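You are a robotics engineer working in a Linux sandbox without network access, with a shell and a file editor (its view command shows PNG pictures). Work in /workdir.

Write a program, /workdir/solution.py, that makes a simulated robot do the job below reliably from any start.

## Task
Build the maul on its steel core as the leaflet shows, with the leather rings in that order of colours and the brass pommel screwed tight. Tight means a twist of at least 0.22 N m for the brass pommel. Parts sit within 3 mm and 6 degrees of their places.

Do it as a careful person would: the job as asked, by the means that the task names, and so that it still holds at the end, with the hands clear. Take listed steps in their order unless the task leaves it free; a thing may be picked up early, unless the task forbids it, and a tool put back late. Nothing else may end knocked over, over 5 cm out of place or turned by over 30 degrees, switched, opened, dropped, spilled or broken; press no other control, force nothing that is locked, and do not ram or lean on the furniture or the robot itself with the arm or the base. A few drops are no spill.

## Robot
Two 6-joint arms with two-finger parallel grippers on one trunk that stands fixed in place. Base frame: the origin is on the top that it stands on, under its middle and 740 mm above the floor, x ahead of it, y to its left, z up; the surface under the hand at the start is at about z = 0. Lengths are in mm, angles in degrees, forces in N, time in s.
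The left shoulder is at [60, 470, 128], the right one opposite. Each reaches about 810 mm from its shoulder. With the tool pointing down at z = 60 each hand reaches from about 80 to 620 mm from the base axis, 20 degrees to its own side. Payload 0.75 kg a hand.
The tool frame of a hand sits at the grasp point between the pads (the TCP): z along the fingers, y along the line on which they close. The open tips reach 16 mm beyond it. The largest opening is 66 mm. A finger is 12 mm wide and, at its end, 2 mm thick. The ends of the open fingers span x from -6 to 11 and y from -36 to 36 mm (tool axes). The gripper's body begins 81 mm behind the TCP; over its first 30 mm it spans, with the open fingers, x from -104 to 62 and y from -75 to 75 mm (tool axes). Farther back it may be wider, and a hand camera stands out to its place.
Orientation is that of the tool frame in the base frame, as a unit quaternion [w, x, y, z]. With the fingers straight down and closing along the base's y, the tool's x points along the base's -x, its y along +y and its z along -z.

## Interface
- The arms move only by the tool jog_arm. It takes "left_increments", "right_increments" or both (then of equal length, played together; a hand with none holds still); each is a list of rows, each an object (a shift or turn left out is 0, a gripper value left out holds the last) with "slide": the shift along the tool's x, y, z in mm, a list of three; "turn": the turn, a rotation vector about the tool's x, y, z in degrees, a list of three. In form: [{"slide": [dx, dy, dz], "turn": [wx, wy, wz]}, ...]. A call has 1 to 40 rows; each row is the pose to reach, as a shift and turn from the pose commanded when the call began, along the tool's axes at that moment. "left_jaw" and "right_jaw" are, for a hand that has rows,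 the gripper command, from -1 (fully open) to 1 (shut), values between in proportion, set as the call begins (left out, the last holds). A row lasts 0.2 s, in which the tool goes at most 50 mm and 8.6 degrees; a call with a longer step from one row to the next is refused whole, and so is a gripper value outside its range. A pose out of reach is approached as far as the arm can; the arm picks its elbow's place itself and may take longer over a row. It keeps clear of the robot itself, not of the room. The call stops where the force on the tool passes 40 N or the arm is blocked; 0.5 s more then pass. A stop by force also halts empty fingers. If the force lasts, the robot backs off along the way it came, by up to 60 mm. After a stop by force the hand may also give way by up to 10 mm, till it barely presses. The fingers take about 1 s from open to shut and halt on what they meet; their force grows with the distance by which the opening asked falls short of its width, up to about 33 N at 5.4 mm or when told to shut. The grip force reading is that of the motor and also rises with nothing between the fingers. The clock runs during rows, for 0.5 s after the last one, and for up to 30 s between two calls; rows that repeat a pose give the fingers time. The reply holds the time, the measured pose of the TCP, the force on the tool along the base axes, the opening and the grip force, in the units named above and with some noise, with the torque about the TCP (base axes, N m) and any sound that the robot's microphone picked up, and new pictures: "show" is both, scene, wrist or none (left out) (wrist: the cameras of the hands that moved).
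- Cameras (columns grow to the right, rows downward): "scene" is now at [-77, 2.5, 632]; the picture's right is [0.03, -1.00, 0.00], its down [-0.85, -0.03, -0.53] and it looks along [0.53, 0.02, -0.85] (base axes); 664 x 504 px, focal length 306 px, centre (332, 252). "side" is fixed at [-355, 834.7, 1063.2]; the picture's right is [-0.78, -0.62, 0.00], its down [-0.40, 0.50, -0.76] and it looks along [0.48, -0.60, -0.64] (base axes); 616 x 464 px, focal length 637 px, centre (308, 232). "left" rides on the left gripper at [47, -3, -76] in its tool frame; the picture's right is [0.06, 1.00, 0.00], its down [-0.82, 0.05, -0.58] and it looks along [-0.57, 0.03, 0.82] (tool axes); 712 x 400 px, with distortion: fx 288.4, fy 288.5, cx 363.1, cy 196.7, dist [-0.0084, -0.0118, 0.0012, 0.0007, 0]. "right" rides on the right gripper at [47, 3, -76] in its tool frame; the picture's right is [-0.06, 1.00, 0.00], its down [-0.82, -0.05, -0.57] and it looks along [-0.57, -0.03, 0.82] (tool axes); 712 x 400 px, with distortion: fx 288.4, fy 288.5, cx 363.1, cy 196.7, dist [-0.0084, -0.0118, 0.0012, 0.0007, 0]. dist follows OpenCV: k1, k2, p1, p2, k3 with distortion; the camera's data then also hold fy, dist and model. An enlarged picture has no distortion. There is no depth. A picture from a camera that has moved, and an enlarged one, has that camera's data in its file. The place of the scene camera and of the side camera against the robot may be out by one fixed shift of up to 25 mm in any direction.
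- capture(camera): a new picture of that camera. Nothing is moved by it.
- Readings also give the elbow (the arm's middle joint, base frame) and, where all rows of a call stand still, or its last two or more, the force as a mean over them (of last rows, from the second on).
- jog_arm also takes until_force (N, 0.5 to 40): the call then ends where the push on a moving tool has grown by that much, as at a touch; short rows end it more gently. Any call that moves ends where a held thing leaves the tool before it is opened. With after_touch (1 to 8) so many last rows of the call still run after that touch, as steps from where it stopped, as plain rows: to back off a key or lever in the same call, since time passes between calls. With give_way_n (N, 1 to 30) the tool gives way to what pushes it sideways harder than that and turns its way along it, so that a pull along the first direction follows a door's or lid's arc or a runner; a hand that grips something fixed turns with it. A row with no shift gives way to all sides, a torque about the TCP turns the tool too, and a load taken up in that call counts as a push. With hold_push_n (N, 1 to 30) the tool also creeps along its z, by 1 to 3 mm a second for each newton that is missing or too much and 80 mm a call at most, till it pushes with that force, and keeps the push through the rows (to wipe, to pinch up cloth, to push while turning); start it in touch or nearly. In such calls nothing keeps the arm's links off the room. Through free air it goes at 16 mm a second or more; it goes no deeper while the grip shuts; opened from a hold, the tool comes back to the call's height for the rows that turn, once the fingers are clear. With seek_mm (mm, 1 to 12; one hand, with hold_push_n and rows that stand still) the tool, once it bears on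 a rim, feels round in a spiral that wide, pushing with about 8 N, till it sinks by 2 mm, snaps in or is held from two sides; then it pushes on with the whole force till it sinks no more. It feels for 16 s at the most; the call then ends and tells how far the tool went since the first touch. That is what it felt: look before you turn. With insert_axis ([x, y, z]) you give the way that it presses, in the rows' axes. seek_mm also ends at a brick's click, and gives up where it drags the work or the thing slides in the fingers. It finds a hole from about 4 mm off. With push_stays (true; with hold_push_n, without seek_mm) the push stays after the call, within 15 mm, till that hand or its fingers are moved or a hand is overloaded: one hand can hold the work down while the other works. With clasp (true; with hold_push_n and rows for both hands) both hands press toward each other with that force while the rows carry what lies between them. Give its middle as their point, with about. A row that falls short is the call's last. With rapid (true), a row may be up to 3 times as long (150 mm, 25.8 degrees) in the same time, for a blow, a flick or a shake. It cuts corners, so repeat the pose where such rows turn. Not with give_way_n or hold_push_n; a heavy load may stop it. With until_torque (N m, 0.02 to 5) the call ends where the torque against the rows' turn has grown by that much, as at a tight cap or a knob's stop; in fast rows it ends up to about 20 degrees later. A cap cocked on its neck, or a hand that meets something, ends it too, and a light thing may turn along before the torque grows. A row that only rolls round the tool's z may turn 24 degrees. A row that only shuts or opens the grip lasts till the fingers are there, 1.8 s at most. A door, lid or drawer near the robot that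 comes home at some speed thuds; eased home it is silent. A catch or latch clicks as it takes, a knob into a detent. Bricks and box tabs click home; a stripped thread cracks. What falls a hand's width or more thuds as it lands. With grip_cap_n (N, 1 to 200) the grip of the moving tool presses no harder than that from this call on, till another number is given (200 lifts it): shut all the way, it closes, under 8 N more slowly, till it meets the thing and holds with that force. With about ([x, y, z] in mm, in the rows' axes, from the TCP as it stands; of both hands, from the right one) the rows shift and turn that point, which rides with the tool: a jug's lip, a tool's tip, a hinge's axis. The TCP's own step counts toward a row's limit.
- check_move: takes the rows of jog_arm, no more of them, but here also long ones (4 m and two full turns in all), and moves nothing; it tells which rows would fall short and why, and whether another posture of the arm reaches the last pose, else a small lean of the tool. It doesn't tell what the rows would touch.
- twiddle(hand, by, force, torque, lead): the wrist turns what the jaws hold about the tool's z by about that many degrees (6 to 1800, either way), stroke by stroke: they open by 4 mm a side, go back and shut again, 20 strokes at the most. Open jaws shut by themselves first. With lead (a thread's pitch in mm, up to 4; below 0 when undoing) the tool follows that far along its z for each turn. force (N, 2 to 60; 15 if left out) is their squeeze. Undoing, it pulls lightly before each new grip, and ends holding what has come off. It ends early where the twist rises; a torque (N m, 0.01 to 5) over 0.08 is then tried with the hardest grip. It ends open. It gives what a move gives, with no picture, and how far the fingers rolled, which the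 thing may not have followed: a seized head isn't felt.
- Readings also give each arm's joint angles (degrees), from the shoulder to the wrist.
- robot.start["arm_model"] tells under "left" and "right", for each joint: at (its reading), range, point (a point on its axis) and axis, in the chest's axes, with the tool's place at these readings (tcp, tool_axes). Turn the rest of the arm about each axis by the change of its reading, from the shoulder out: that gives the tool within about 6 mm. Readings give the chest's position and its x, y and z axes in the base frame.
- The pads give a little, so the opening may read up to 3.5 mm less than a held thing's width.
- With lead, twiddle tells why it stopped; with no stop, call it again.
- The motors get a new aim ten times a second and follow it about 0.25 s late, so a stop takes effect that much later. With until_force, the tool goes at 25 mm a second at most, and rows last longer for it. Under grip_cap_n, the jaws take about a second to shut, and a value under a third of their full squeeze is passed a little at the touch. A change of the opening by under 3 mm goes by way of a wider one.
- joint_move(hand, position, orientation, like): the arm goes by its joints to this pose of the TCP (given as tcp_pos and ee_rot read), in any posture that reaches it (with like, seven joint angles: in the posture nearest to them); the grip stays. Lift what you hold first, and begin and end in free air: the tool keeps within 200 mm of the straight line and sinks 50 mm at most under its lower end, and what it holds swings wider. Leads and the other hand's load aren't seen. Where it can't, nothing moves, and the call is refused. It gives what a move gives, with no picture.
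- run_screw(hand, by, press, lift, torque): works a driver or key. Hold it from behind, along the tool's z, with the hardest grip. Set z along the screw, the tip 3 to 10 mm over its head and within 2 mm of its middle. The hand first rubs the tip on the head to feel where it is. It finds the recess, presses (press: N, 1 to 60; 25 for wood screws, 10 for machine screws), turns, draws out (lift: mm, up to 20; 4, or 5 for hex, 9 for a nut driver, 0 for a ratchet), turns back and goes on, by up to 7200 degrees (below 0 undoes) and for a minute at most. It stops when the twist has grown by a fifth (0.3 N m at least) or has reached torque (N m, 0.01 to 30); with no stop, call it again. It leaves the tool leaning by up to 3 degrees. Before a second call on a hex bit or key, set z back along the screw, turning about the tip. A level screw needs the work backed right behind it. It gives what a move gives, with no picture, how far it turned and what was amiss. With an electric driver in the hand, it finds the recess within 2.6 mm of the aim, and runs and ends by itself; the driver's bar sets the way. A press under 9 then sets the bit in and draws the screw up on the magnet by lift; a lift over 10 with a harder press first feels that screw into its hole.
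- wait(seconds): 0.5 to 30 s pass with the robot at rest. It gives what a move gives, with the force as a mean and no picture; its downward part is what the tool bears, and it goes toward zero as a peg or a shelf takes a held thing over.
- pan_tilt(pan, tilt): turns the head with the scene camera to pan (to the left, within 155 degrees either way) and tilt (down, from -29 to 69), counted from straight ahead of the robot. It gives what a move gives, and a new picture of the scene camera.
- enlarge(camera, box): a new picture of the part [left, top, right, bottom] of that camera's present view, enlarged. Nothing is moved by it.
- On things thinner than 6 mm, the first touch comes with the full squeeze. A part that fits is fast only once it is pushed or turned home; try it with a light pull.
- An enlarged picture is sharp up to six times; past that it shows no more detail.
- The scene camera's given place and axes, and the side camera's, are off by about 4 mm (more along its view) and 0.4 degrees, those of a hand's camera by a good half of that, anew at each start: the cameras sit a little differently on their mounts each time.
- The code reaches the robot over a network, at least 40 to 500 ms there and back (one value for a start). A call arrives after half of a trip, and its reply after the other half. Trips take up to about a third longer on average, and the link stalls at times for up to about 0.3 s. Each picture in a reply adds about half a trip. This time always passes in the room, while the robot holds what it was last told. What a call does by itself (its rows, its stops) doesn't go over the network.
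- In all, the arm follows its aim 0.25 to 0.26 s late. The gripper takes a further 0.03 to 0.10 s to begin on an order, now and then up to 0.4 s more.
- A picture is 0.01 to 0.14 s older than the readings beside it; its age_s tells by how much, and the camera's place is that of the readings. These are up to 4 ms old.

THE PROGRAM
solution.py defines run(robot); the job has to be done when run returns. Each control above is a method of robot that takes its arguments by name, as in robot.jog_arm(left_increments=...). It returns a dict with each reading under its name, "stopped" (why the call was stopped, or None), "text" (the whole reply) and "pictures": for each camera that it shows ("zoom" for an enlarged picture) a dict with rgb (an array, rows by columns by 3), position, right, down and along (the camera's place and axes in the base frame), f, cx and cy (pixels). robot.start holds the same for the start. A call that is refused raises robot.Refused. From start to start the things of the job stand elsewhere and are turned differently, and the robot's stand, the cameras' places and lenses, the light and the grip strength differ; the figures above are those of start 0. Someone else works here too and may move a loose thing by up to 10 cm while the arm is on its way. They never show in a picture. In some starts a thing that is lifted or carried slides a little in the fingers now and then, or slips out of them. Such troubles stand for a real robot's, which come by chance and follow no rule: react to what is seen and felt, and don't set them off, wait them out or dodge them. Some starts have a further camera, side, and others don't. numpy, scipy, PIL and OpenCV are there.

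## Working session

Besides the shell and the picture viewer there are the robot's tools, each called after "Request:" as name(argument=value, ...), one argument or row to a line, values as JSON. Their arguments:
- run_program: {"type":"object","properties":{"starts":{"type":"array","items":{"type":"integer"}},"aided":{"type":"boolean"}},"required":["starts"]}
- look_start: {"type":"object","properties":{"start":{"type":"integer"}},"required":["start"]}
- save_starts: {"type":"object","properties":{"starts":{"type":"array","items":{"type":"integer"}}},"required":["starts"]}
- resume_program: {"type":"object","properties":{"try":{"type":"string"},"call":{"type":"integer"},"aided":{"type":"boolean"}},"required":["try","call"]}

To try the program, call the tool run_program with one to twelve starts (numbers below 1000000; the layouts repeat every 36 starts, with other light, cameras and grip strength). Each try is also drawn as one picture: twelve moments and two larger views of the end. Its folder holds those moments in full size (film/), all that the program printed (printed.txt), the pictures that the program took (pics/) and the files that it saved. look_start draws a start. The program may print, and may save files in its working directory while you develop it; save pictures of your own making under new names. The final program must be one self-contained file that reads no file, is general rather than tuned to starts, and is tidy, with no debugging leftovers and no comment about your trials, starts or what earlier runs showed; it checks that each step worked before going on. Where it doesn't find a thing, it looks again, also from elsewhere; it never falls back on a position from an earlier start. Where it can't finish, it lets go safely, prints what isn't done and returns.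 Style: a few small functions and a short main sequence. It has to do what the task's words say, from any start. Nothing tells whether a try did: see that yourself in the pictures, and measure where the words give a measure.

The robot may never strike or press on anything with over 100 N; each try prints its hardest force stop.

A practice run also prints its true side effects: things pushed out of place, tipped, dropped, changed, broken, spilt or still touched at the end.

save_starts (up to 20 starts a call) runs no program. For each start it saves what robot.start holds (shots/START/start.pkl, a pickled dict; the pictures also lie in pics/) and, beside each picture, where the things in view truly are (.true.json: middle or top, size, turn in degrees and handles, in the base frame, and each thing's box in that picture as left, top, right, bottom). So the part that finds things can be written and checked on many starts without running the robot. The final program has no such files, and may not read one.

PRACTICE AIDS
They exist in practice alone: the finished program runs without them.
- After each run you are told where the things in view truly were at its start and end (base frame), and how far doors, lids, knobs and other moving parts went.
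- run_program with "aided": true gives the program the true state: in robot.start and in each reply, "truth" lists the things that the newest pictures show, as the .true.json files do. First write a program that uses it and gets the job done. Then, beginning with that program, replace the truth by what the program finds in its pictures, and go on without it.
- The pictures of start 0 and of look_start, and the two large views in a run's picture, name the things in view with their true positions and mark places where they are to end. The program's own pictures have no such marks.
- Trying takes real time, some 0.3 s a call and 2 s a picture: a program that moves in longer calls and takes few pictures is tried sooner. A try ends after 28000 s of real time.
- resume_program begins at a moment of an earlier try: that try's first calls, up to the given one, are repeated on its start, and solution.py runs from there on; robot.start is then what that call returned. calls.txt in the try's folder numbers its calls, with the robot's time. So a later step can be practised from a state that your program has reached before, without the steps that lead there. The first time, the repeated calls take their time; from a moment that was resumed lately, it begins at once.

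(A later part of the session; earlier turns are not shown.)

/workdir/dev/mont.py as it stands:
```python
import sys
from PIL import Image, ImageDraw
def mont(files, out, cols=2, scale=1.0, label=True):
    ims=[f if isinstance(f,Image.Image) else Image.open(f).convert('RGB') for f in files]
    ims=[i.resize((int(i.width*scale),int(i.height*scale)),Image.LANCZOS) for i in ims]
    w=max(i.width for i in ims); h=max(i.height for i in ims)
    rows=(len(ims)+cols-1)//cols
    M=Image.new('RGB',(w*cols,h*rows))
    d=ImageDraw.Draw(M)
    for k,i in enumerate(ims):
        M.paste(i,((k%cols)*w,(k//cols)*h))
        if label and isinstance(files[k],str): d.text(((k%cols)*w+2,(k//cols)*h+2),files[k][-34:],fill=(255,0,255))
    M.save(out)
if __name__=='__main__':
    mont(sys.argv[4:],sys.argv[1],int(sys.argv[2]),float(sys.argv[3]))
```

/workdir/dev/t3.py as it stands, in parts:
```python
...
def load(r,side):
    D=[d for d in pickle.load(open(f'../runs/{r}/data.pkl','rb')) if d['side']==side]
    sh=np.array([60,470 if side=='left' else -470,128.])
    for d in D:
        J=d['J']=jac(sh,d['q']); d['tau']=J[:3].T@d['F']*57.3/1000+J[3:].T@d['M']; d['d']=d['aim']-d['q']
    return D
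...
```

```bash
cd /workdir && cut -c1-260 runs/028_start0/log.txt; head -120 runs/028_start3/log.txt | cut -c1-230 | tail -95
```

```text
   1    0.0   find_fingers left True [-4.1  0.2  3.8]
   4    3.8   find_fingers right True [ 0.6 -3.6  2. ]
  23    8.9   survey head 96 10 {0: ([140, -102, 27], 90, 3.1), 1: ([322, -203, 19], 0, 1.9), 2: ([157, -168, 8], 0, 2.0), 3: ([333, 220, 20], 0, 2.3), 4: ([436, -6, 15], 25, 1.4), 5: ([226, 2, 20], 0, 2.3), 6: ([352, -363, 8], 0, 1.9), 7: ([201, 95, 20], 0, 1
  25   47.0      d001 find_tip<get_set left tip 0.86 exp [310.1 -44.5 231. ] off [ -8.   -9.3 -14.2] 4.6  core tilt 0 1.1s
  25   47.0   learn_sag left [-33.   8. 102. -60.  60. 100.] [ 0.3 -1.1 -1.1  0.4  1.2  1.6]
  27   53.5      d002 find_tip<get_set left tip 0.74 exp [310.1 -44.5 231. ] off [ -0.7 -11.  -10.2] 2.0  core tilt 0 1.0s
  27   53.5   learn_sag left [-86.  -6. 122.  66.  40. -86.] [ 0.3 -2.2 -0.8  1.4  3.1  2.3]
  29   57.5      d003 find_tip<get_set left tip 0.87 exp [310.1 -44.5 231. ] off [-0.1  0.1 17.1] 1.6  core tilt 0 1.1s
  29   57.5   learn_sag left [-64.  18.  65.   0.  60.  -1.] [ 0.7 -1.8  0.1 -0.1  3.8  1.3]
  31   62.0      d004 find_tip<get_set left tip 0.82 exp [310.1 -44.5 231. ] off [17.2  2.  -6. ] 1.2  core tilt 0 1.0s
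  31   62.0   learn_sag left [-39. -24. 104. -16.  83.  42.] [-0.1 -1.9 -0.5 -1.1  3.5  1.9]
  33   68.3      d005 find_tip<get_set right tip 0.89 exp [310.1 -44.5 231. ] off [-8.   2.3 17.5] 0.7  core tilt 0 1.2s
  33   68.3   learn_sag right [  21.    3.  113.   58.   68. -107.] [ 0.8  1.4 -0.  -0.8 -0.2 -0.2]
  35   75.4      d006 find_tip<get_set right tip 0.70 exp [310.1 -44.5 231. ] off [  7.1  -0.1 -16.4] 2.4  core tilt 0 1.3s
  35   75.4   learn_sag right [ 85. -24. 137. -64.  36.  85.] [ 1.4 -0.2 -0.6 -0.5 -0.5  0.4]
  37   79.4      d007 find_tip<get_set right tip 0.81 exp [310.1 -44.5 231. ] off [-3.6  0.4 -2.5] 0.7  core tilt 0 1.4s
  37   79.4   learn_sag right [60.  2. 85. -1. 53.  0.] [ 0.9  0.5 -0.5 -1.  -0.7 -0. ]
  39   84.4      d008 find_tip<get_set right tip 0.84 exp [310.1 -44.5 231. ] off [-9.5 29.1 -6.7] 1.8  core tilt 0 1.3s
  39   84.4   learn_sag right [ 16. -31. 109.  20.  89. -62.] [ 0.8  1.4 -0.3 -1.8 -1.9 -0.1]
  39   84.4   get_set [310.1 -44.5 231. ] [480.4 301.    7.6]
  40   84.4   survey head 96 10 {0: ([140, -102, 27], 90, 3.1), 1: ([322, -203, 19], 0, 1.9), 2: ([157, -168, 8], 0, 2.0), 3: ([333, 220, 20], 0, 2.3), 4: ([436, -6, 15], 25, 1.4), 5: ([226, 2, 20], 0, 2.3), 6: ([352, -363, 8], 0, 1.9), 7: ([201, 95, 20], 0, 1
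  40   84.4   next_part ok
  40   84.4   plan_grasp ===== 0 head right [ 58.  23. 107.  37.  68.  35.] lean 55
  42   92.1      d009 sight_part<pick right head 0.85 exp [ 140.  -102.    27.1] off [0.7 2.4 2.9] 2.1 true [ 140. -102.   26.] tilt 90 core tilt 0 0.9s
  42   92.1   learn_sag right [ 56.  19. 104.  34.  74.  39.] [ 1.1  0.5  0.1 -1.4 -1.2  0.8]
  44   95.8   settle right True [-0.7  0.7 -1.4] 0.1
  45   95.8      d010 sight_part<pick right head 0.87 exp [ 140.  -102.    27.1] off [ 0.1 -0.6 -0.4] 1.5 true [ 140. -102.   26.] tilt 90 core tilt 0 0.6s
  45   95.8   learn_sag right [ 57.  20. 106.  36.  71.  37.] [ 1.2  0.2  0.2 -1.5 -1.5  1.2]
  48  100.6   settle right True [-0.2 -0.   0.3] 0.2
  49  102.2   grip right 0 52.4
  51  103.7      d011 sight_part<check_load right head 0.84 exp [ 152.7 -106.7   64.8] off [ 0.9 -0.6  0.6] 0.7 true [ 153. -107.   65.] tilt 90 core tilt 0 0.7s
  51  103.7   check_load [45.  -0.7 32.3] [-47.1   0.3 -32.6]
  51  103.7   pick ok
  51  103.7   standing_place ok
  51  103.7   SETBACK in stand_back the right hand finds no clear way
  51  103.7   SETBACK in stand_back the right hand finds no clear way
  51  103.7   SETBACK in stand_back the right hand finds no clear way
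  51  103.7 END real 201 cpu 54
  46  102.0   settle left True [ 0.4 -0.2 -4. ] 0.2
  47  102.0      d010 sight_part<pick left head 0.69 exp [346.4 162.4  47. ] off [-0.3  1.2 -0.8] 1.3 true [345. 162.  47.] tilt 0 core tilt 0 0.5s
  47  102.0   learn_sag left [-38.   1. 123. -37.  30.  59.] [ 0.7  1.3 -1.1 -0.7  2.1 -2. ]
  50  106.6   settle left True [-0.3 -0.  -0.3] 0.4
  51  108.1   grip left 0 53.3
  53  109.6      d011 sight_part<check_load left head 0.75 exp [340.3 174.4  86.8] off [-0.2  1.5 -0.4] 1.0 true [339. 175.  86.] tilt 0 core tilt 0 0.9s
  53  109.6   check_load [34.4  0.2 47.5] [-32.3  -0.3 -47.3]
  53  109.6   pick ok
  57  119.2   settle left True [ 0.6 -1.   1.1] 3.2
  59  122.1      d012 find_tip<sight_over_core right tip 0.89 exp [361.    5.2 231. ] off [-2.8 13.4  1.8] 0.2  core tilt 0 1.1s
  59  122.1      d013 sight_over_core<g right head 0.67 exp [361.5   4.8 292.3] off [ 1.5 -1.6 -2.9] 1.9 true [362.   3. 290.] tilt 4 core tilt 0 1.0s
  61  129.8      d014 find_tip<sight_over_core right tip 0.75 exp [361.    5.2 231. ] off [ 7.5  7.  12.4] 2.2  core tilt 0 1.3s
  61  129.8      d015 sight_over_core<g right head 0.85 exp [359.8   4.4 305.8] off [-2.5 -6.8 -1.7] 2.2 true [362.   3. 293.] tilt 4 core tilt 0 0.9s
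  61  129.8   sight_over_core [30.9  0.6 46.9] [-33.7  -1.2 -46.4] now [363.2   2.3 298.1]
  66  138.8   settle left True [ 0.6 -0.3 -1.9] 0.7
  67  140.6   enter True [ 1.2 -0.3 -9.3] [ 6.9 -9.7  5.9]
  71  148.2   settle left True [-1.  -1.3 -0.1] 0.3
  71  148.2   thread [ 1.2  1.3 36.3] [ 4.  -1.8  5.2]
  72  149.3   grip left 66 66.0
  75  158.8   stand_back ok
  76  158.8      d016 shows_stacked<<genexpr> scene head 0.64 exp [361.    5.2  59. ] off [-1.2 -0.8  1. ] 0.2 true [359.   5.  59.] tilt 0 core tilt 0 0.9s
  76  158.8   check_stack True 1 core tilt 0
  77  158.8   survey head 96 9 {1: ([255, -188, 19], 0, 2.1), 2: ([228, -260, 8], 0, 2.1), 3: ([494, 27, 8], 0, 1.7), 4: ([282, -29, 20], 0, 2.0), 5: ([430, 97, 20], 0, 2.3), 6: ([508, -119, 8], 0, 2.2), 7: ([299, 89, 20], 0, 2.0)
  77  158.8   next_part ok
  77  158.8   plan_grasp ===== 1 brass guard right [ 61.  29.  94. -10.  90. 165.] lean 35
  79  167.7      d017 sight_part<pick right brass guard 0.84 exp [ 254.5 -188.5   19. ] off [-3.   2.4  4.1] 0.8 true [ 254. -188.   19.] tilt 0 core tilt 0 0.5s
  79  167.7   learn_sag right [ 62.  28.  88. -11.  98. 163.] [-1.5  0.1 -0.3  0.9  2.1  1. ]
  81  170.8   settle right True [-0.3 -0.  -3.1] 0.1
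  82  170.8      d018 sight_part<pick right brass guard 0.82 exp [ 254.5 -188.5   19. ] off [-0.2  0.5 -0.1] 0.5 true [ 254. -188.   19.] tilt 0 core tilt 0 0.5s
  82  170.8   learn_sag right [ 62.  28.  91. -10.  94. 164.] [-1.6  0.1 -0.3  1.   2.2  0.8]
  85  175.3   settle right True [-0.3  0.2  0.6] 0.1
  86  177.0   grip right 0 41.5
  88  178.4      d019 sight_part<check_load right brass guard 0.83 exp [ 256.1 -175.8   57.8] off [ 1.9 -0.1  0.4] 0.3 true [ 257. -175.   58.] tilt 1 core tilt 0 0.6s
  88  178.4   check_load [10.9  1.5 15.2] [-33.2   0.1 -46.7]
  88  178.4   pick ok
  91  189.2   settle right True [-0.8 -0.8  0.7] 0.8
  93  192.1      d020 find_tip<sight_over_core left tip 0.78 exp [361.    5.2 231. ] off [-1.3 -4.   0.8] 0.6  core tilt 0 0.8s
  93  192.1      d021 sight_over_core<g left brass guard 0.78 exp [361.5   5.8 263.6] off [ 3.1  2.7 -5. ] 1.5 true [364.   8. 259.] tilt 1 core tilt 0 0.7s
  95  199.2      d022 find_tip<sight_over_core left tip 0.74 exp [361.    5.2 231. ] off [-5.8  5.7 -1.1] 0.5  core tilt 0 0.7s
  95  199.2      d023 sight_over_core<g left brass guard 0.70 exp [362.    5.1 265.2] off [-5.3 10.1 -7. ] 0.7 true [364.   7. 260.] tilt 1 core tilt 0 0.5s
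  95  199.2   sight_over_core [ 9.9  0.4 20.6] [-33.6   0.3 -46.4] now [364.9   7.6 261.2]
  98  204.2   settle right True [-0.3 -0.2 -0.2] 0.3
  99  205.9   enter True [ -0.5   0.1 -14.1] [12.7 21.8  4.6]
 103  212.3   settle right True [-0.3  0.3 -0.4] 0.2
 103  212.3   thread [ 0.3 -0.2  1.9] [3.3 3.5 6.7]
 104  213.5   grip right 62.0 61.5
 107  223.0   stand_back ok
 108  223.0      d024 shows_stacked<<genexpr> scene brass guard 0.78 exp [361.    5.2 101. ] off [-1.1 -0.7  1. ] 0.1 true [359.   5. 101.] tilt 0 core tilt 0 0.9s
 108  223.0   check_stack True 2 core tilt 0
 109  223.0   survey head 96 8 {2: ([228, -260, 8], 0, 2.1), 3: ([494, 27, 8], 0, 1.7), 4: ([282, -29, 20], 0, 2.0), 5: ([430, 97, 20], 0, 2.3), 6: ([508, -119, 8], 0, 2.2), 7: ([299, 89, 20], 0, 2.0), 8: ([284, 254, 17], 0, 2.0),
 109  223.0   next_part ok
 109  223.0   plan_grasp ===== 2 leather ring right [  39.   18.  116.   17.   78. -159.] lean 35
 111  230.0      d025 sight_part<pick right leather ring 0.70 exp [ 228.4 -259.5    8.5] off [-2.1  4.7 -3.6] 0.6 true [ 228. -259.    9.] tilt 0 core tilt 0 0.2s
 111  230.0   learn_sag right [  37.   14.  111.   15.   87. -158.] [-1.3  0.1 -0.6  1.2  2.2  1.6]
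 113  232.5   settle right True [-1.8  0.5 -4.2] 0.3
 114  232.5      d026 sight_part<pick right leather ring 0.65 exp [ 228.4 -259.5    8.5] off [-0.   0.2  0.3] 0.7 true [ 228. -259.    9.] tilt 0 core tilt 0 0.2s
 114  232.5   learn_sag right [  38.   16.  114.   16.   82. -158.] [-1.5  0.2 -0.7  1.3  2.3  1.5]
 119  239.1   settle right True [2.  1.4 1.6] 0.6
 120  240.5   grip right 0 31.7
 122  241.9      d027 sight_part<check_load right leather ring 0.75 exp [ 241.3 -255.    51.2] off [ 0.3 -3.3  1.3] 0.5 true [ 241. -257.   52.] tilt 0 core tilt 0 0.2s
 122  241.9   check_load [12.2  2.3 14.2] [-33.7   0.2 -46.3]
 122  241.9   pick ok
 125  250.9   settle right True [ 0.2 -1.4  0.8] 1.6
 127  253.6      d028 find_tip<sight_over_core left tip 0.80 exp [361.    5.2 231. ] off [-1.2 -4.   0.6] 0.5  core tilt 0 0.3s
 127  253.6      d029 sight_over_core<g left leather ring 0.78 exp [360.7   6.6 264. ] off [ 3.3  2.  -5.2] 1.5 true [363.   9. 259.] tilt 2 core tilt 0 0.2s
 129  259.5      d030 find_tip<sight_over_core left tip 0.76 exp [361.    5.2 231. ] off [-4.9  5.3 -0.9] 0.6  core tilt 0 0.4s
 129  259.5      d031 sight_over_core<g left leather ring 0.75 exp [361.3   6.9 263.2] off [-3.9  9.6 -6.8] 0.5 true [364.   9. 258.] tilt 2 core tilt 0 0.3s
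 129  259.5   sight_over_core [10.7  0.7 20. ] [-34.1   0.4 -46. ] now [364.6   9.4 259. ]
 132  263.9   settle right True [-0.5 -0.  -0.8] 0.7
 133  265.5   enter True [ -1.   -0.6 -13.4] [13.4 19.4  6.1]
 137  271.7   settle right True [-0.1  0.  -0.5] 0.0
 137  271.7   thread [0.1 0.  2. ] [1.  5.3 6.1]
 138  272.9   grip right 51.0 50.7
 141  282.2   stand_back ok
 142  282.2      d032 shows_stacked<<genexpr> scene leather ring 0.74 exp [361.    5.2 116.5] off [ 2.2 -1.2 -3. ] 0.3 true [360.   5. 117.] tilt 0 core tilt 0 0.3s
 142  282.2   check_stack True 3 core tilt 0
 143  282.2   survey head 96 7 {3: ([494, 27, 8], 0, 1.7), 4: ([282, -29, 20], 0, 2.0), 5: ([430, 97, 20], 0, 2.3), 6: ([508, -119, 8], 0, 2.2), 7: ([299, 89, 20], 0, 2.0), 8: ([284, 254, 17], 0, 2.0), 9: ([215, -60, 11], 0, 1.1)}
 143  282.2   next_part ok
 143  282.2   plan_grasp ===== 3 leather ring left [-49.  47.  60.  15.  52. -37.] lean 25
 145  287.2      d033 sight_part<pick left leather ring 0.68 exp [493.7  26.7   8.5] off [-1.3  5.6  0.7] 1.3 true [492.  27.   9.] tilt 0 core tilt 0 0.2s
 145  287.2   learn_sag left [-50.  43.  59.  15.  57. -35.] [ 1.1  0.6 -0.9 -0.2  1.9 -0.9]
 147  289.8   settle left True [ 0.9  1.2 -2.2] 0.3
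 148  289.8      d034 sight_part<pick left leather ring 0.63 exp [493.7  26.7   8.5] off [-0.3  0.7  0.1] 1.9 true [492.  27.   9.] tilt 0 core tilt 0 0.2s
 148  289.8   learn_sag left [-50.  44.  61.  15.  54. -36.] [ 1.   0.9 -1.3 -0.1  2.1 -0.4]
 153  296.2   settle left False [ 0.2 -0.6  2.9] 0.6
 154  297.4   grip left 0 30.6
 156  299.1      d035 sight_part<check_load left leather ring 0.64 exp [485.1  32.5  41.4] off [-0.1  0.1  2.1] 1.9 true [484.  33.  43.] tilt 1 core tilt 0 0.2s
 156  299.1   check_load [ 7.1 -0.4 15. ] [-23.    0.3 -52.5]
 156  299.1   pick ok
 159  306.3   settle left True [ 0.1  0.9 -0.3] 1.3
 161  309.0      d036 find_tip<sight_over_core right tip 0.83 exp [361.    5.2 231. ] off [-1.8  6.9  0.6] 0.3  core tilt 0 0.3s
 161  309.0      d037 sight_over_core<g right leather ring 0.77 exp [360.8   4.6 265.6] off [ 1.5  1.9 -2.7] 1.5 true [362.   5. 263.] tilt 3 core tilt 0 0.2s
 163  315.0      d038 find_tip<sight_over_core right tip 0.68 exp [361.    5.2 231. ] off [2.  1.9 5.3] 2.0  core tilt 0 0.3s
 163  315.0      d039 sight_over_core<g right leather ring 0.80 exp [360.5   4.9 272.3] off [-0.3 -2.   4.8] 2.0 true [362.   5. 265.] tilt 3 core tilt 0 0.2s
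 163  315.0   sight_over_core [3.9 1.2 9.3] [-24.5  -0.2 -51.8] now [363.    5.3 274. ]
```

```bash
cd /workdir && grep -E "=====|STOP|SETB|enter|thread|check_stack|check_load \[|sight_over_core \[|sight_over_core<g|END" runs/028_start3/log.txt | sed -e 's/sight_over_core<g/soc/; s/leather //' | cut -c1-170 | sed -n 24,130p
```

```text
 142  282.2   check_stack True 3 core tilt 0
 143  282.2   plan_grasp ===== 3 ring left [-49.  47.  60.  15.  52. -37.] lean 25
 156  299.1   check_load [ 7.1 -0.4 15. ] [-23.    0.3 -52.5]
 161  309.0      d037 soc right ring 0.77 exp [360.8   4.6 265.6] off [ 1.5  1.9 -2.7] 1.5 true [362.   5. 263.] tilt 3 core tilt 0 0.2s
 163  315.0      d039 soc right ring 0.80 exp [360.5   4.9 272.3] off [-0.3 -2.   4.8] 2.0 true [362.   5. 265.] tilt 3 core tilt 0 0.2s
 163  315.0   sight_over_core [3.9 1.2 9.3] [-24.5  -0.2 -51.8] now [363.    5.3 274. ]
 169  323.5   enter False [ 0.8 -1.5 -3.5] [  8.4 -13.8  11.1]
 173  328.0      d041 soc right ring 0.74 exp [360.7   3.4 270.8] off [-3.5 -4.3 -2. ] 0.7 true [360.   3. 257.] tilt 0 core tilt 0 0.3s
 175  334.4      d043 soc right ring 0.75 exp [360.6   4.8 267.5] off [-0.4  0.2 -9.9] 0.3 true [360.   3. 257.] tilt 0 core tilt 0 0.3s
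 175  334.4   sight_over_core [ 6.9  0.4 19.5] [-24.6  -0.3 -51.7] now [361.3   3.  257.1]
 181  343.3   enter True [  0.5  -1.3 -19.8] [ 12.8 -22.1   7.4]
 184  347.4   thread [-0.3  0.8  8.1] [ 4.6 -6.1  1. ]
 189  355.9   check_stack True 4 core tilt 0
 190  355.9   plan_grasp ===== 4 ring left [-70.  27.  97.  28.  25. -43.] lean 35
 203  374.4   check_load [12.4  0.2 17. ] [-32.6   0.2 -47.1]
 209  384.8      d049 soc right ring 0.80 exp [360.9   5.7 265.7] off [ 0.7 -0.1 -2.1] 1.3 true [361.   3. 263.] tilt 2 core tilt 0 0.3s
 211  391.1      d051 soc right ring 0.74 exp [359.9   5.3 271.4] off [-1.2 -4.8  5. ] 1.8 true [360.   3. 264.] tilt 2 core tilt 0 0.3s
 211  391.1   sight_over_core [ 6.9  0.8 13.4] [-33.7  -0.1 -46.3] now [362.2   4.1 272.5]
 215  397.5   enter True [  0.4   1.1 -14.7] [ 12.2 -17.9   4.5]
 221  405.3   thread [ 1.6 -1.   8.4] [ 7.  -8.3 23.7]
 226  417.1   check_stack True 5 core tilt 0
 227  417.1   plan_grasp ===== 5 ring left [-39.  25. 101. -39.  28.  62.] lean 35
 243  438.1   check_load [11.3 -0.3 14.6] [-33.9  -0.6 -46.2]
 249  449.1      d057 soc right ring 0.77 exp [361.3   4.9 266.2] off [ 1.3 -0.9 -2.3] 1.6 true [363.   2. 264.] tilt 1 core tilt 0 0.3s
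 251  455.3      d059 soc right ring 0.75 exp [361.7   3.9 271.5] off [-0.  -4.8  5.2] 1.9 true [363.   1. 264.] tilt 1 core tilt 0 0.3s
 251  455.3   sight_over_core [ 5.  -0.8 11.7] [-35.1  -1.1 -45.2] now [363.7   1.2 272.7]
 257  464.2   enter True [ -0.1  -0.2 -26.8] [-3.5  4.5 -0.1]
 263  472.0   thread [ 2.2 -2.3  7.4] [ 8.4 -8.8 27.7]
 268  483.1   check_stack True 6 core tilt 0
 269  483.1   plan_grasp ===== 6 ring right [38. 31. 93.  4. 21. -6.] lean 35
 280  497.1   check_load [13.3  0.2 16.8] [-32.7  -0.3 -47. ]
 286  507.8      d065 soc left ring 0.71 exp [361.6   4.3 264.4] off [ 2.5  6.2 -5. ] 1.2 true [362.   9. 261.] tilt 1 core tilt 0 0.2s
 288  514.0      d067 soc left ring 0.67 exp [362.7   6.2 266.1] off [-5.7 11.1 -7.7] 0.6 true [362.   8. 262.] tilt 1 core tilt 0 0.3s
 288  514.0   sight_over_core [11.   1.2 22.6] [-33.   -0.6 -46.9] now [362.7   9.1 263.4]
 294  522.5   enter True [  0.    0.5 -13. ] [ 8.2 11.2  7.1]
 298  527.5   thread [-0.3  0.1  1.4] [3.1 5.9 7.4]
 303  539.0   check_stack True 7 core tilt 0
 304  539.0   plan_grasp ===== 7 ring right [ 74.  42.  71. -34.  46.  64.] lean 35
 316  557.6   check_load [11.3 -0.4 16.1] [-33.2   0.6 -46.7]
 322  568.0      d073 soc left ring 0.79 exp [361.8   3.5 262.8] off [ 1.6  5.3 -5. ] 1.0 true [361.   8. 260.] tilt 1 core tilt 0 0.3s
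 324  574.4      d075 soc left ring 0.74 exp [362.5   5.6 264.9] off [-5.6 10.3 -7.6] 0.7 true [361.   7. 261.] tilt 1 core tilt 0 0.3s
 324  574.4   sight_over_core [ 9.7  0.5 21.7] [-33.5   0.3 -46.5] now [362.3   8.  262. ]
 328  580.4   enter True [  0.3   0.2 -13.4] [10.9 19.   6.1]
 331  583.8   thread [ 0.3 -0.4  2.5] [11.1 18.   4.9]
 336  595.2   check_stack True 8 core tilt 0
 337  595.2   plan_grasp ===== 8 ferrule left [ -51.   24.  103.   11.   86. -165.] lean 35
 341  607.8    STOP stopped in row 3 (left hand): the force on the tool passed its limit at 52 N (the readings are from after the stop); the commanded pose is now the mea
 350  618.0   check_load [12.2 -1.4 15.3] [-32.4  -0.3 -47.2]
 358  634.6      d081 soc right ferrule 0.66 exp [366.9   5.4 266.5] off [-2.9 -4.7 -7.3] 1.6 true [363.   3. 260.] tilt 2 core tilt 0 0.3s
 360  641.3      d083 soc right ferrule 0.82 exp [364.8  -3.4 278.9] off [-8.4  0.  -7.4] 2.2 true [363.   3. 261.] tilt 2 core tilt 0 0.3s
 360  641.3   sight_over_core [20.2 -3.  17.2] [-33.8  -0.9 -46.3] now [356.4   8.8 258.6]
 365  648.9   enter False [ 0.8  0.  -2.7] [  7.4 -14.8  10.8]
 372  657.5      d085 soc right ferrule 0.90 exp [364.4  -3.7 272.1] off [-4.6 -3.8  0.5] 0.7 true [366.  -1. 262.] tilt 0 core tilt 0 0.3s
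 374  663.8      d087 soc right ferrule 0.69 exp [365.9   5.4 260.8] off [ 1.2 -8.  -0.9] 0.3 true [366.  -1. 261.] tilt 0 core tilt 0 0.3s
 374  663.8   sight_over_core [19.2 -3.4 16.4] [-34.1  -0.5 -46.1] now [360.4   4.3 259.7]
 379  671.3   enter False [ 0.3  0.2 -1.4] [  9.6 -16.1  10. ]
 384  677.4      d089 soc right ferrule 0.66 exp [366.1   7.2 265.3] off [ 1.6 -7.5 -2.4] 0.6 true [367.   1. 264.] tilt 1 core tilt 0 0.3s
 386  683.8      d091 soc right ferrule 0.90 exp [364.   -2.  276.7] off [-4.5 -3.3 -1.4] 1.2 true [366.   1. 265.] tilt 1 core tilt 0 0.3s
 386  683.8   sight_over_core [19.4 -1.9 15.5] [-33.2   0.1 -46.7] now [360.9   7.9 264.3]
 392  692.5   enter False [-0.3  0.2 -1. ] [  9.2 -13.5  13. ]
 396  697.2      d093 soc right ferrule 0.90 exp [364.9  -3.2 274. ] off [-5.9 -5.2 -0.6] 1.6 true [365.  -2. 263.] tilt 1 core tilt 0 0.2s
 398  703.3      d095 soc right ferrule 0.67 exp [365.7   6.4 265.6] off [ 0.5 -8.8 -3.1] 1.2 true [365.  -1. 263.] tilt 1 core tilt 0 0.3s
 398  703.3   sight_over_core [19.  -3.3 17. ] [-33.   -0.4 -46.9] now [359.4   3.9 262. ]
 404  712.1   enter False [ 1.8 -1.7 -2. ] [  9.2 -14.6  13.2]
 409  717.8      d097 soc right ferrule 0.68 exp [366.5   6.4 263.9] off [ 1.4 -7.  -1.8] 0.5 true [367.   1. 263.] tilt 1 core tilt 0 0.4s
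 411  724.3      d099 soc right ferrule 0.89 exp [365.3  -3.  274.3] off [-5.2 -2.2  0.5] 0.9 true [366.   1. 264.] tilt 1 core tilt 0 0.4s
 411  724.3   sight_over_core [19.2 -1.8 14. ] [-32.9  -0.1 -46.9] now [360.7   8.3 265. ]
 417  733.2   enter False [-0.1 -2.1  0.3] [  7.3 -13.6   8. ]
 424  741.4      d101 soc right ferrule 0.90 exp [365.4  -3.5 278.3] off [-5.2 -5.3 -2.5] 1.4 true [366.  -2. 265.] tilt 1 core tilt 0 0.3s
 426  747.5      d103 soc right ferrule 0.66 exp [366.9   6.  269.8] off [ 0.6 -9.1 -4.3] 0.8 true [367.  -2. 267.] tilt 1 core tilt 0 0.4s
 426  747.5   sight_over_core [19.5 -3.2 16.2] [-33.   -0.4 -46.9] now [360.6   3.6 265.5]
 432  756.6   enter False [ 0.1 -0.4 -1.5] [  9.  -16.1  10.7]
 433  759.3   SETBACK in thread the ferrule does not go onto the core
 444  782.4   check_stack False 8 core tilt 0
 470  782.4   plan_grasp ===== 8 ferrule left [ -51.   27.   98.   11.   88. -164.] lean 35
 483  826.8   check_load [ 9.7 -1.4 15.3] [-33.1   0.1 -46.7]
 490  842.0      d111 soc right ferrule 0.70 exp [366.7   6.2 264.4] off [-3.  -4.  -7.4] 1.5 true [362.   3. 258.] tilt 3 core tilt 0 0.5s
 492  849.0      d113 soc right ferrule 0.83 exp [364.9  -2.9 276.6] off [-8.8  0.1 -5. ] 2.0 true [362.   4. 261.] tilt 2 core tilt 0 0.4s
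 492  849.0   sight_over_core [16.4 -2.3 14.6] [-34.4   0.4 -45.9] now [356.6   9.8 262.1]
 498  858.6   enter False [ 1.7 -1.7  0.3] [  6.2 -11.2  16. ]
 503  864.4      d115 soc right ferrule 0.91 exp [366.   -3.3 272.1] off [-5.9 -5.2 -1.1] 1.5 true [366.  -2. 261.] tilt 1 core tilt 0 0.3s
 505  870.8      d117 soc right ferrule 0.67 exp [367.    5.8 262.2] off [-0.  -8.9 -4. ] 0.9 true [366.  -2. 259.] tilt 1 core tilt 0 0.4s
 505  870.8   sight_over_core [16.9 -4.4 16.7] [-34.1  -0.2 -46. ] now [359.8   3.2 257.9]
 511  879.9   enter False [ 1.6 -0.3 -1.4] [  8.6 -15.5  10.4]
 517  886.9      d119 soc right ferrule 0.69 exp [366.2   6.4 263.4] off [ 1.9 -6.7 -2.5] 0.4 true [367.   1. 262.] tilt 0 core tilt 0 0.3s
 519  893.6      d121 soc right ferrule 0.31 exp [362.9   5.1 257.3] off [ 2.9 -6.6 12.4] 3.9 true [367.   1. 265.] tilt 0 core tilt 0 0.4s
 519  893.6   sight_over_core [ 2.9 -7.4 13. ] [-36.5  -1.3 -44.2] now [363.2  -3.4 275.6]
 525  903.3   enter False [-2.   1.8 -8.8] [-1.4  1.9  3.8]
 532  912.3      d123 soc right ferrule 0.23 exp [365.1  -3.4 273.9] off [ -3.5   6.9 -14.2] 1.2 true [365.   9. 251.] tilt 25 core tilt 0 0.5s
 532  912.3   SETBACK in sight_over_core the ferrule does not show over the core
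 532  912.3   SETBACK in enter the ferrule does not show over the core
 532  912.3   SETBACK in thread the ferrule does not show over the core
 543  939.5   check_stack False 8 core tilt 0
 569  939.5   plan_grasp ===== 8 ferrule left [ -50.   27.   98.   11.   88. -164.] lean 35
 580  981.2   check_load [10.6 -1.  15.2] [-33.5   0.2 -46.5]
 588  998.5      d131 soc right ferrule 0.67 exp [365.7   6.3 270.4] off [-3.  -5.1 -7.2] 1.5 true [362.   3. 264.] tilt 3 core tilt 0 0.4s
 590 1005.7      d133 soc right ferrule 0.84 exp [364.5  -2.7 283.3] off [-8.9 -0.5 -6.1] 1.9 true [362.   3. 267.] tilt 3 core tilt 0 0.3s
 590 1005.7   sight_over_core [17.3 -3.4 16.2] [-35.   -0.3 -45.4] now [355.6   8.5 266.3]
 594 1012.4   enter False [ 0.1  0.8 -1.3] [ 10.4 -15.4  10.2]
 599 1019.1      d135 soc right ferrule 0.90 exp [366.1  -3.5 272.6] off [-5.  -4.   0.1] 0.9 true [367.  -1. 262.] tilt 1 core tilt 0 0.3s
 601 1025.4      d137 soc right ferrule 0.67 exp [367.4   5.6 262.4] off [ 0.6 -7.9 -2.6] 0.9 true [367.  -1. 261.] tilt 0 core tilt 0 0.5s
 601 1025.4   sight_over_core [17.2 -4.5 17. ] [-34.7  -0.6 -45.6] now [360.9   3.8 259.6]
 607 1034.4   enter False [ 0.6  0.  -2. ] [  7.4 -12.1  12.7]
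 611 1039.1      d139 soc right ferrule 0.65 exp [366.    5.6 266.2] off [ 2.1 -6.9 -2.3] 4.6 true [367.   1. 265.] tilt 5 core tilt 0 0.4s
 613 1046.1      d141 soc right ferrule 0.89 exp [364.5  -2.5 275.7] off [-4.4 -2.9 -0.1] 4.1 true [367.   1. 265.] tilt 5 core tilt 0 0.5s
 613 1046.1   sight_over_core [16.6 -3.7 15.5] [-31.3   0.5 -48. ] now [360.4   7.  265.3]
 617 1053.2   enter False [ 1.2 -0.4 -1.9] [  9.1 -14.   14.2]
```

```bash
cd /workdir && awk '$1>=336 && $1<=375' runs/028_start3/log.txt | cut -c1-250; sed -n 336,345p runs/028_start3/calls.txt | cut -c1-300; cd runs/028_start3; python3 - <<'EOF'
import pickle,glob
for f in sorted(glob.glob('v*.pkl'))[70::6]:
    d=pickle.load(open(f,'rb')); print(f,[(t['centre'],t['tilt']) for t in d[-1] if t['name']=='maul core'],end=' ')
EOF
python3 ../../dev/mont.py ../../tmp/m.png 3 0.75 d006.jpg d014.jpg d038.jpg d084.jpg d085.jpg d086.jpg d087.jpg d088.jpg d090.jpg
```

```text
 336  595.2      d076 shows_stacked<<genexpr> scene leather ring 0.78 exp [361.    5.2 201.5] off [ 4.3 -1.4 -4.2] 0.3 true [360.   5. 201.] tilt 0 core tilt 0 0.3s
 336  595.2   check_stack True 8 core tilt 0
 337  595.2   survey head 96 2 {8: ([284, 254, 17], 0, 2.0), 9: ([215, -60, 11], 0, 1.1)}
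 337  595.2   next_part ok
 337  595.2   plan_grasp ===== 8 ferrule left [ -51.   24.  103.   11.   86. -165.] lean 35
 339  604.0      d077 sight_part<pick left ferrule 0.83 exp [284.2 253.9  17. ] off [-7.4 -1.8 -1.5] 1.0 true [283. 253.  17.] tilt 0 core tilt 0 0.4s
 339  604.0   learn_sag left [ -53.   23.  100.   13.   82. -169.] [ 1.4  0.4 -1.   0.8  3.1 -0.6]
 341  607.8    STOP stopped in row 3 (left hand): the force on the tool passed its limit at 52 N (the readings are from after the stop); the commanded pose is now the mea ['left']
 341  607.8   settle left False [-32.5  40.7  18.2] 11.7
 342  607.8      d078 sight_part<pick left ferrule 0.80 exp [284.2 253.9  17. ] off [ 12.6 -13.5  -0.1] 1.1 true [295. 239.  17.] tilt 0 core tilt 0 0.3s
 342  607.8   learn_sag left [ -51.   25.   98.   10.   81. -162.] [ 1.7 -0.2  1.2  0.1  4.5 -1.2]
 347  615.3   settle left True [ 1.6 -2.8  0.5] 1.3
 348  616.6   grip left 0 33.2
 350  618.0      d079 sight_part<check_load left ferrule 0.78 exp [289.1 243.   54.6] off [ 0.1  2.  -0.5] 1.9 true [299. 231.  55.] tilt 1 core tilt 0 0.3s
 350  618.0   check_load [12.2 -1.4 15.3] [-32.4  -0.3 -47.2]
 350  618.0   pick ok
 356  631.9   settle left True [-0.1  0.7 -1.8] 0.6
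 358  634.6      d080 find_tip<sight_over_core right tip 0.69 exp [361.    5.2 231. ] off [  8.2 -11.4   0.1] 1.9  core tilt 0 0.4s
 358  634.6      d081 sight_over_core<g right ferrule 0.66 exp [366.9   5.4 266.5] off [-2.9 -4.7 -7.3] 1.6 true [363.   3. 260.] tilt 2 core tilt 0 0.3s
 360  641.3      d082 find_tip<sight_over_core right tip 0.39 exp [361.    5.2 231. ] off [ -1.8 -13.4  11.8] 3.2  core tilt 0 0.5s
 360  641.3      d083 sight_over_core<g right ferrule 0.82 exp [364.8  -3.4 278.9] off [-8.4  0.  -7.4] 2.2 true [363.   3. 261.] tilt 2 core tilt 0 0.3s
 360  641.3   sight_over_core [20.2 -3.  17.2] [-33.8  -0.9 -46.3] now [356.4   8.8 258.6]
 364  647.2   settle left True [ 0.1 -0.  -0.7] 0.0
 365  648.9   enter False [ 0.8  0.  -2.7] [  7.4 -14.8  10.8]
 370  655.9   settle left True [0.7 0.8 2.3] 0.5
 372  657.5      d084 find_tip<sight_over_core right tip 0.41 exp [361.    5.2 231. ] off [  1.5 -10.4  12.1] 3.2  core tilt 0 0.4s
 372  657.5      d085 sight_over_core<g right ferrule 0.90 exp [364.4  -3.7 272.1] off [-4.6 -3.8  0.5] 0.7 true [366.  -1. 262.] tilt 0 core tilt 0 0.3s
 374  663.8      d086 find_tip<sight_over_core right tip 0.70 exp [361.    5.2 231. ] off [  7.9 -11.4  -0. ] 1.5  core tilt 0 0.5s
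 374  663.8      d087 sight_over_core<g right ferrule 0.69 exp [365.9   5.4 260.8] off [ 1.2 -8.  -0.9] 0.3 true [366.  -1. 261.] tilt 0 core tilt 0 0.3s
 374  663.8   sight_over_core [19.2 -3.4 16.4] [-34.1  -0.5 -46.1] now [360.4   4.3 259.7]
336 595.3 s enlarge
337 595.8 s enlarge
338 604.0 s jog_arm
339 604.2 s enlarge
340 606.7 s jog_arm
341 607.8 s jog_arm
342 607.9 s enlarge
343 610.1 s jog_arm
344 611.4 s jog_arm
345 612.9 s jog_arm
v071.pkl [([360.0, 5.0, 122.0], 0)] v077.pkl [([360.0, 5.0, 122.0], 0)] v083.pkl [([369.0, -8.0, 122.0], 0)] v089.pkl [([369.0, -8.0, 122.0], 0)] v095.pkl [([369.0, -8.0, 122.0], 0)] v101.pkl [([369.0, -8.0, 122.0], 0)] v107.pkl [([369.0, -8.0, 122.0], 0)] v113.pkl [([369.0, -8.0, 122.0], 0)] v119.pkl [([369.0, -8.0, 122.0], 0)] v125.pkl [([369.0, -8.0, 122.0], 0)] v131.pkl [([369.0, -8.0, 122.0], 0)] v137.pkl [([369.0, -8.0, 122.0], 0)] v143.pkl [([369.0, -8.0, 122.0], 0)] v149.pkl [([369.0, -8.0, 122.0], 0)] v155.pkl [([369.0, -8.0, 122.0], 0)] v161.pkl [([369.0, -8.0, 122.0], 0)] v167.pkl [([369.0, -8.0, 122.0], 0)] v173.pkl [([369.0, -8.0, 122.0], 0)] v179.pkl [([369.0, -8.0, 122.0], 0)] v185.pkl [([369.0, -8.0, 122.0], 0)] 
```

View /workdir/tmp/m.png

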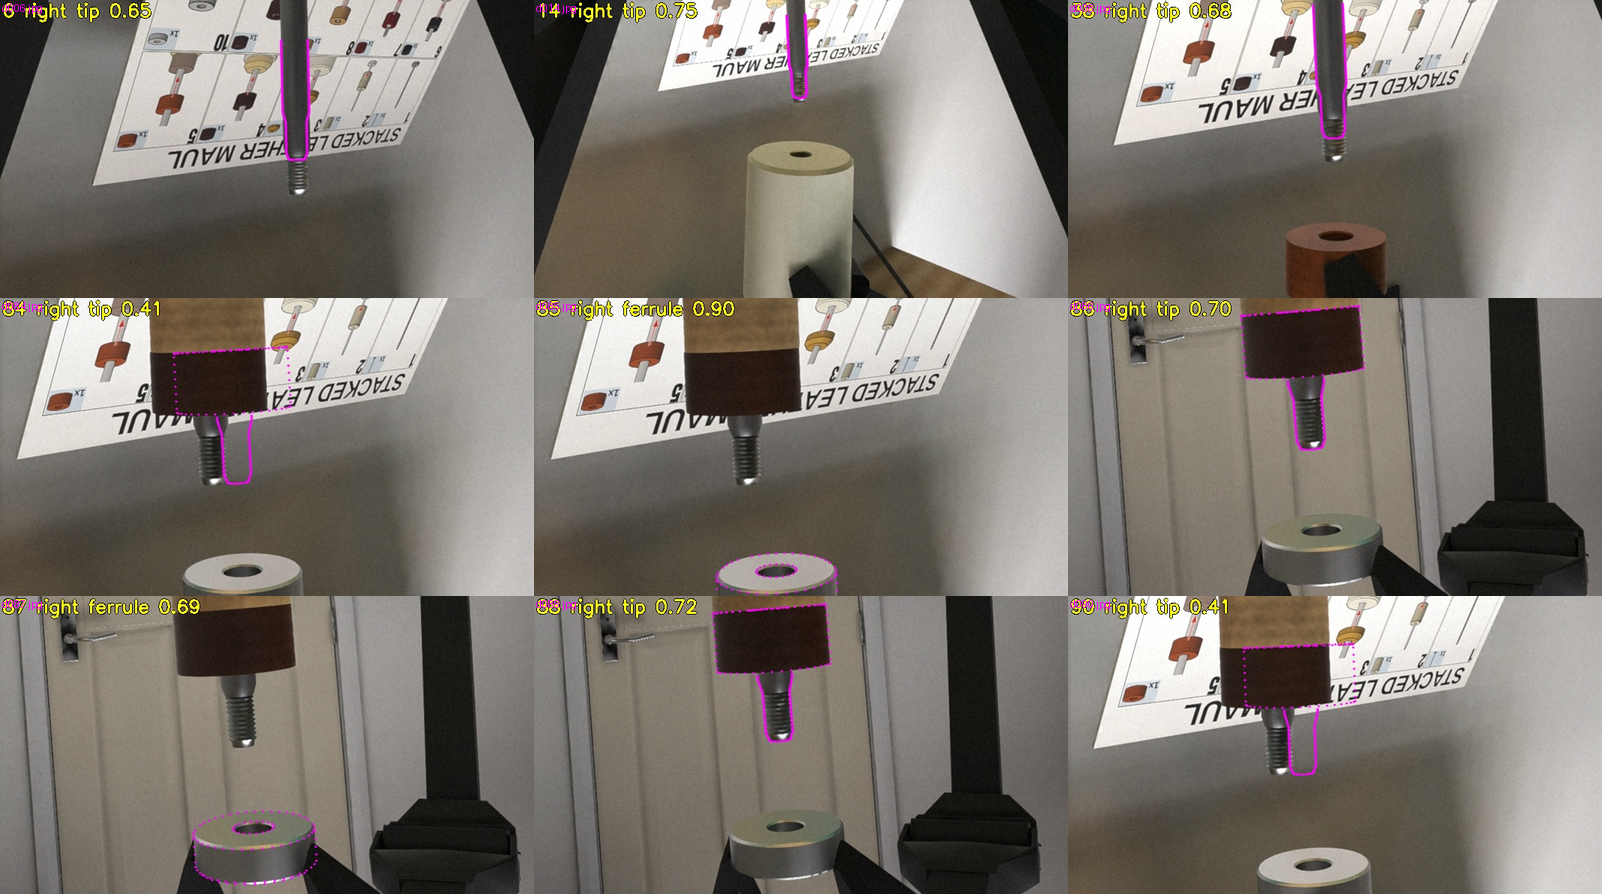

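```bash
cd /workdir && python3 - <<'EOF'
import pickle
st=pickle.load(open('shots/3/start.pkl','rb'))
for s in ('left','right'): print(st['arm_model'][s]['range'])
EOF
ls runs/028_start3 | grep -v -E "^[dv][0-9]" ; ls runs/028_start3/pics | wc -l; python3 dev/mont.py tmp/m.png 3 0.75 runs/028_start3/d077.jpg runs/028_start3/d078.jpg runs/028_start3/d079.jpg
```

```text
[[-175.0, 175.0], [-104.0, 70.0], [0.0, 0.0], [2.0, 178.0], [-175.0, 175.0], [-105.0, 126.0], [-175.0, 175.0]]
[[-175.0, 175.0], [-104.0, 70.0], [0.0, 0.0], [2.0, 178.0], [-175.0, 175.0], [-105.0, 126.0], [-175.0, 175.0]]
calls.txt
film
film.png
log.txt
pics
printed.txt
solution.py
534
```

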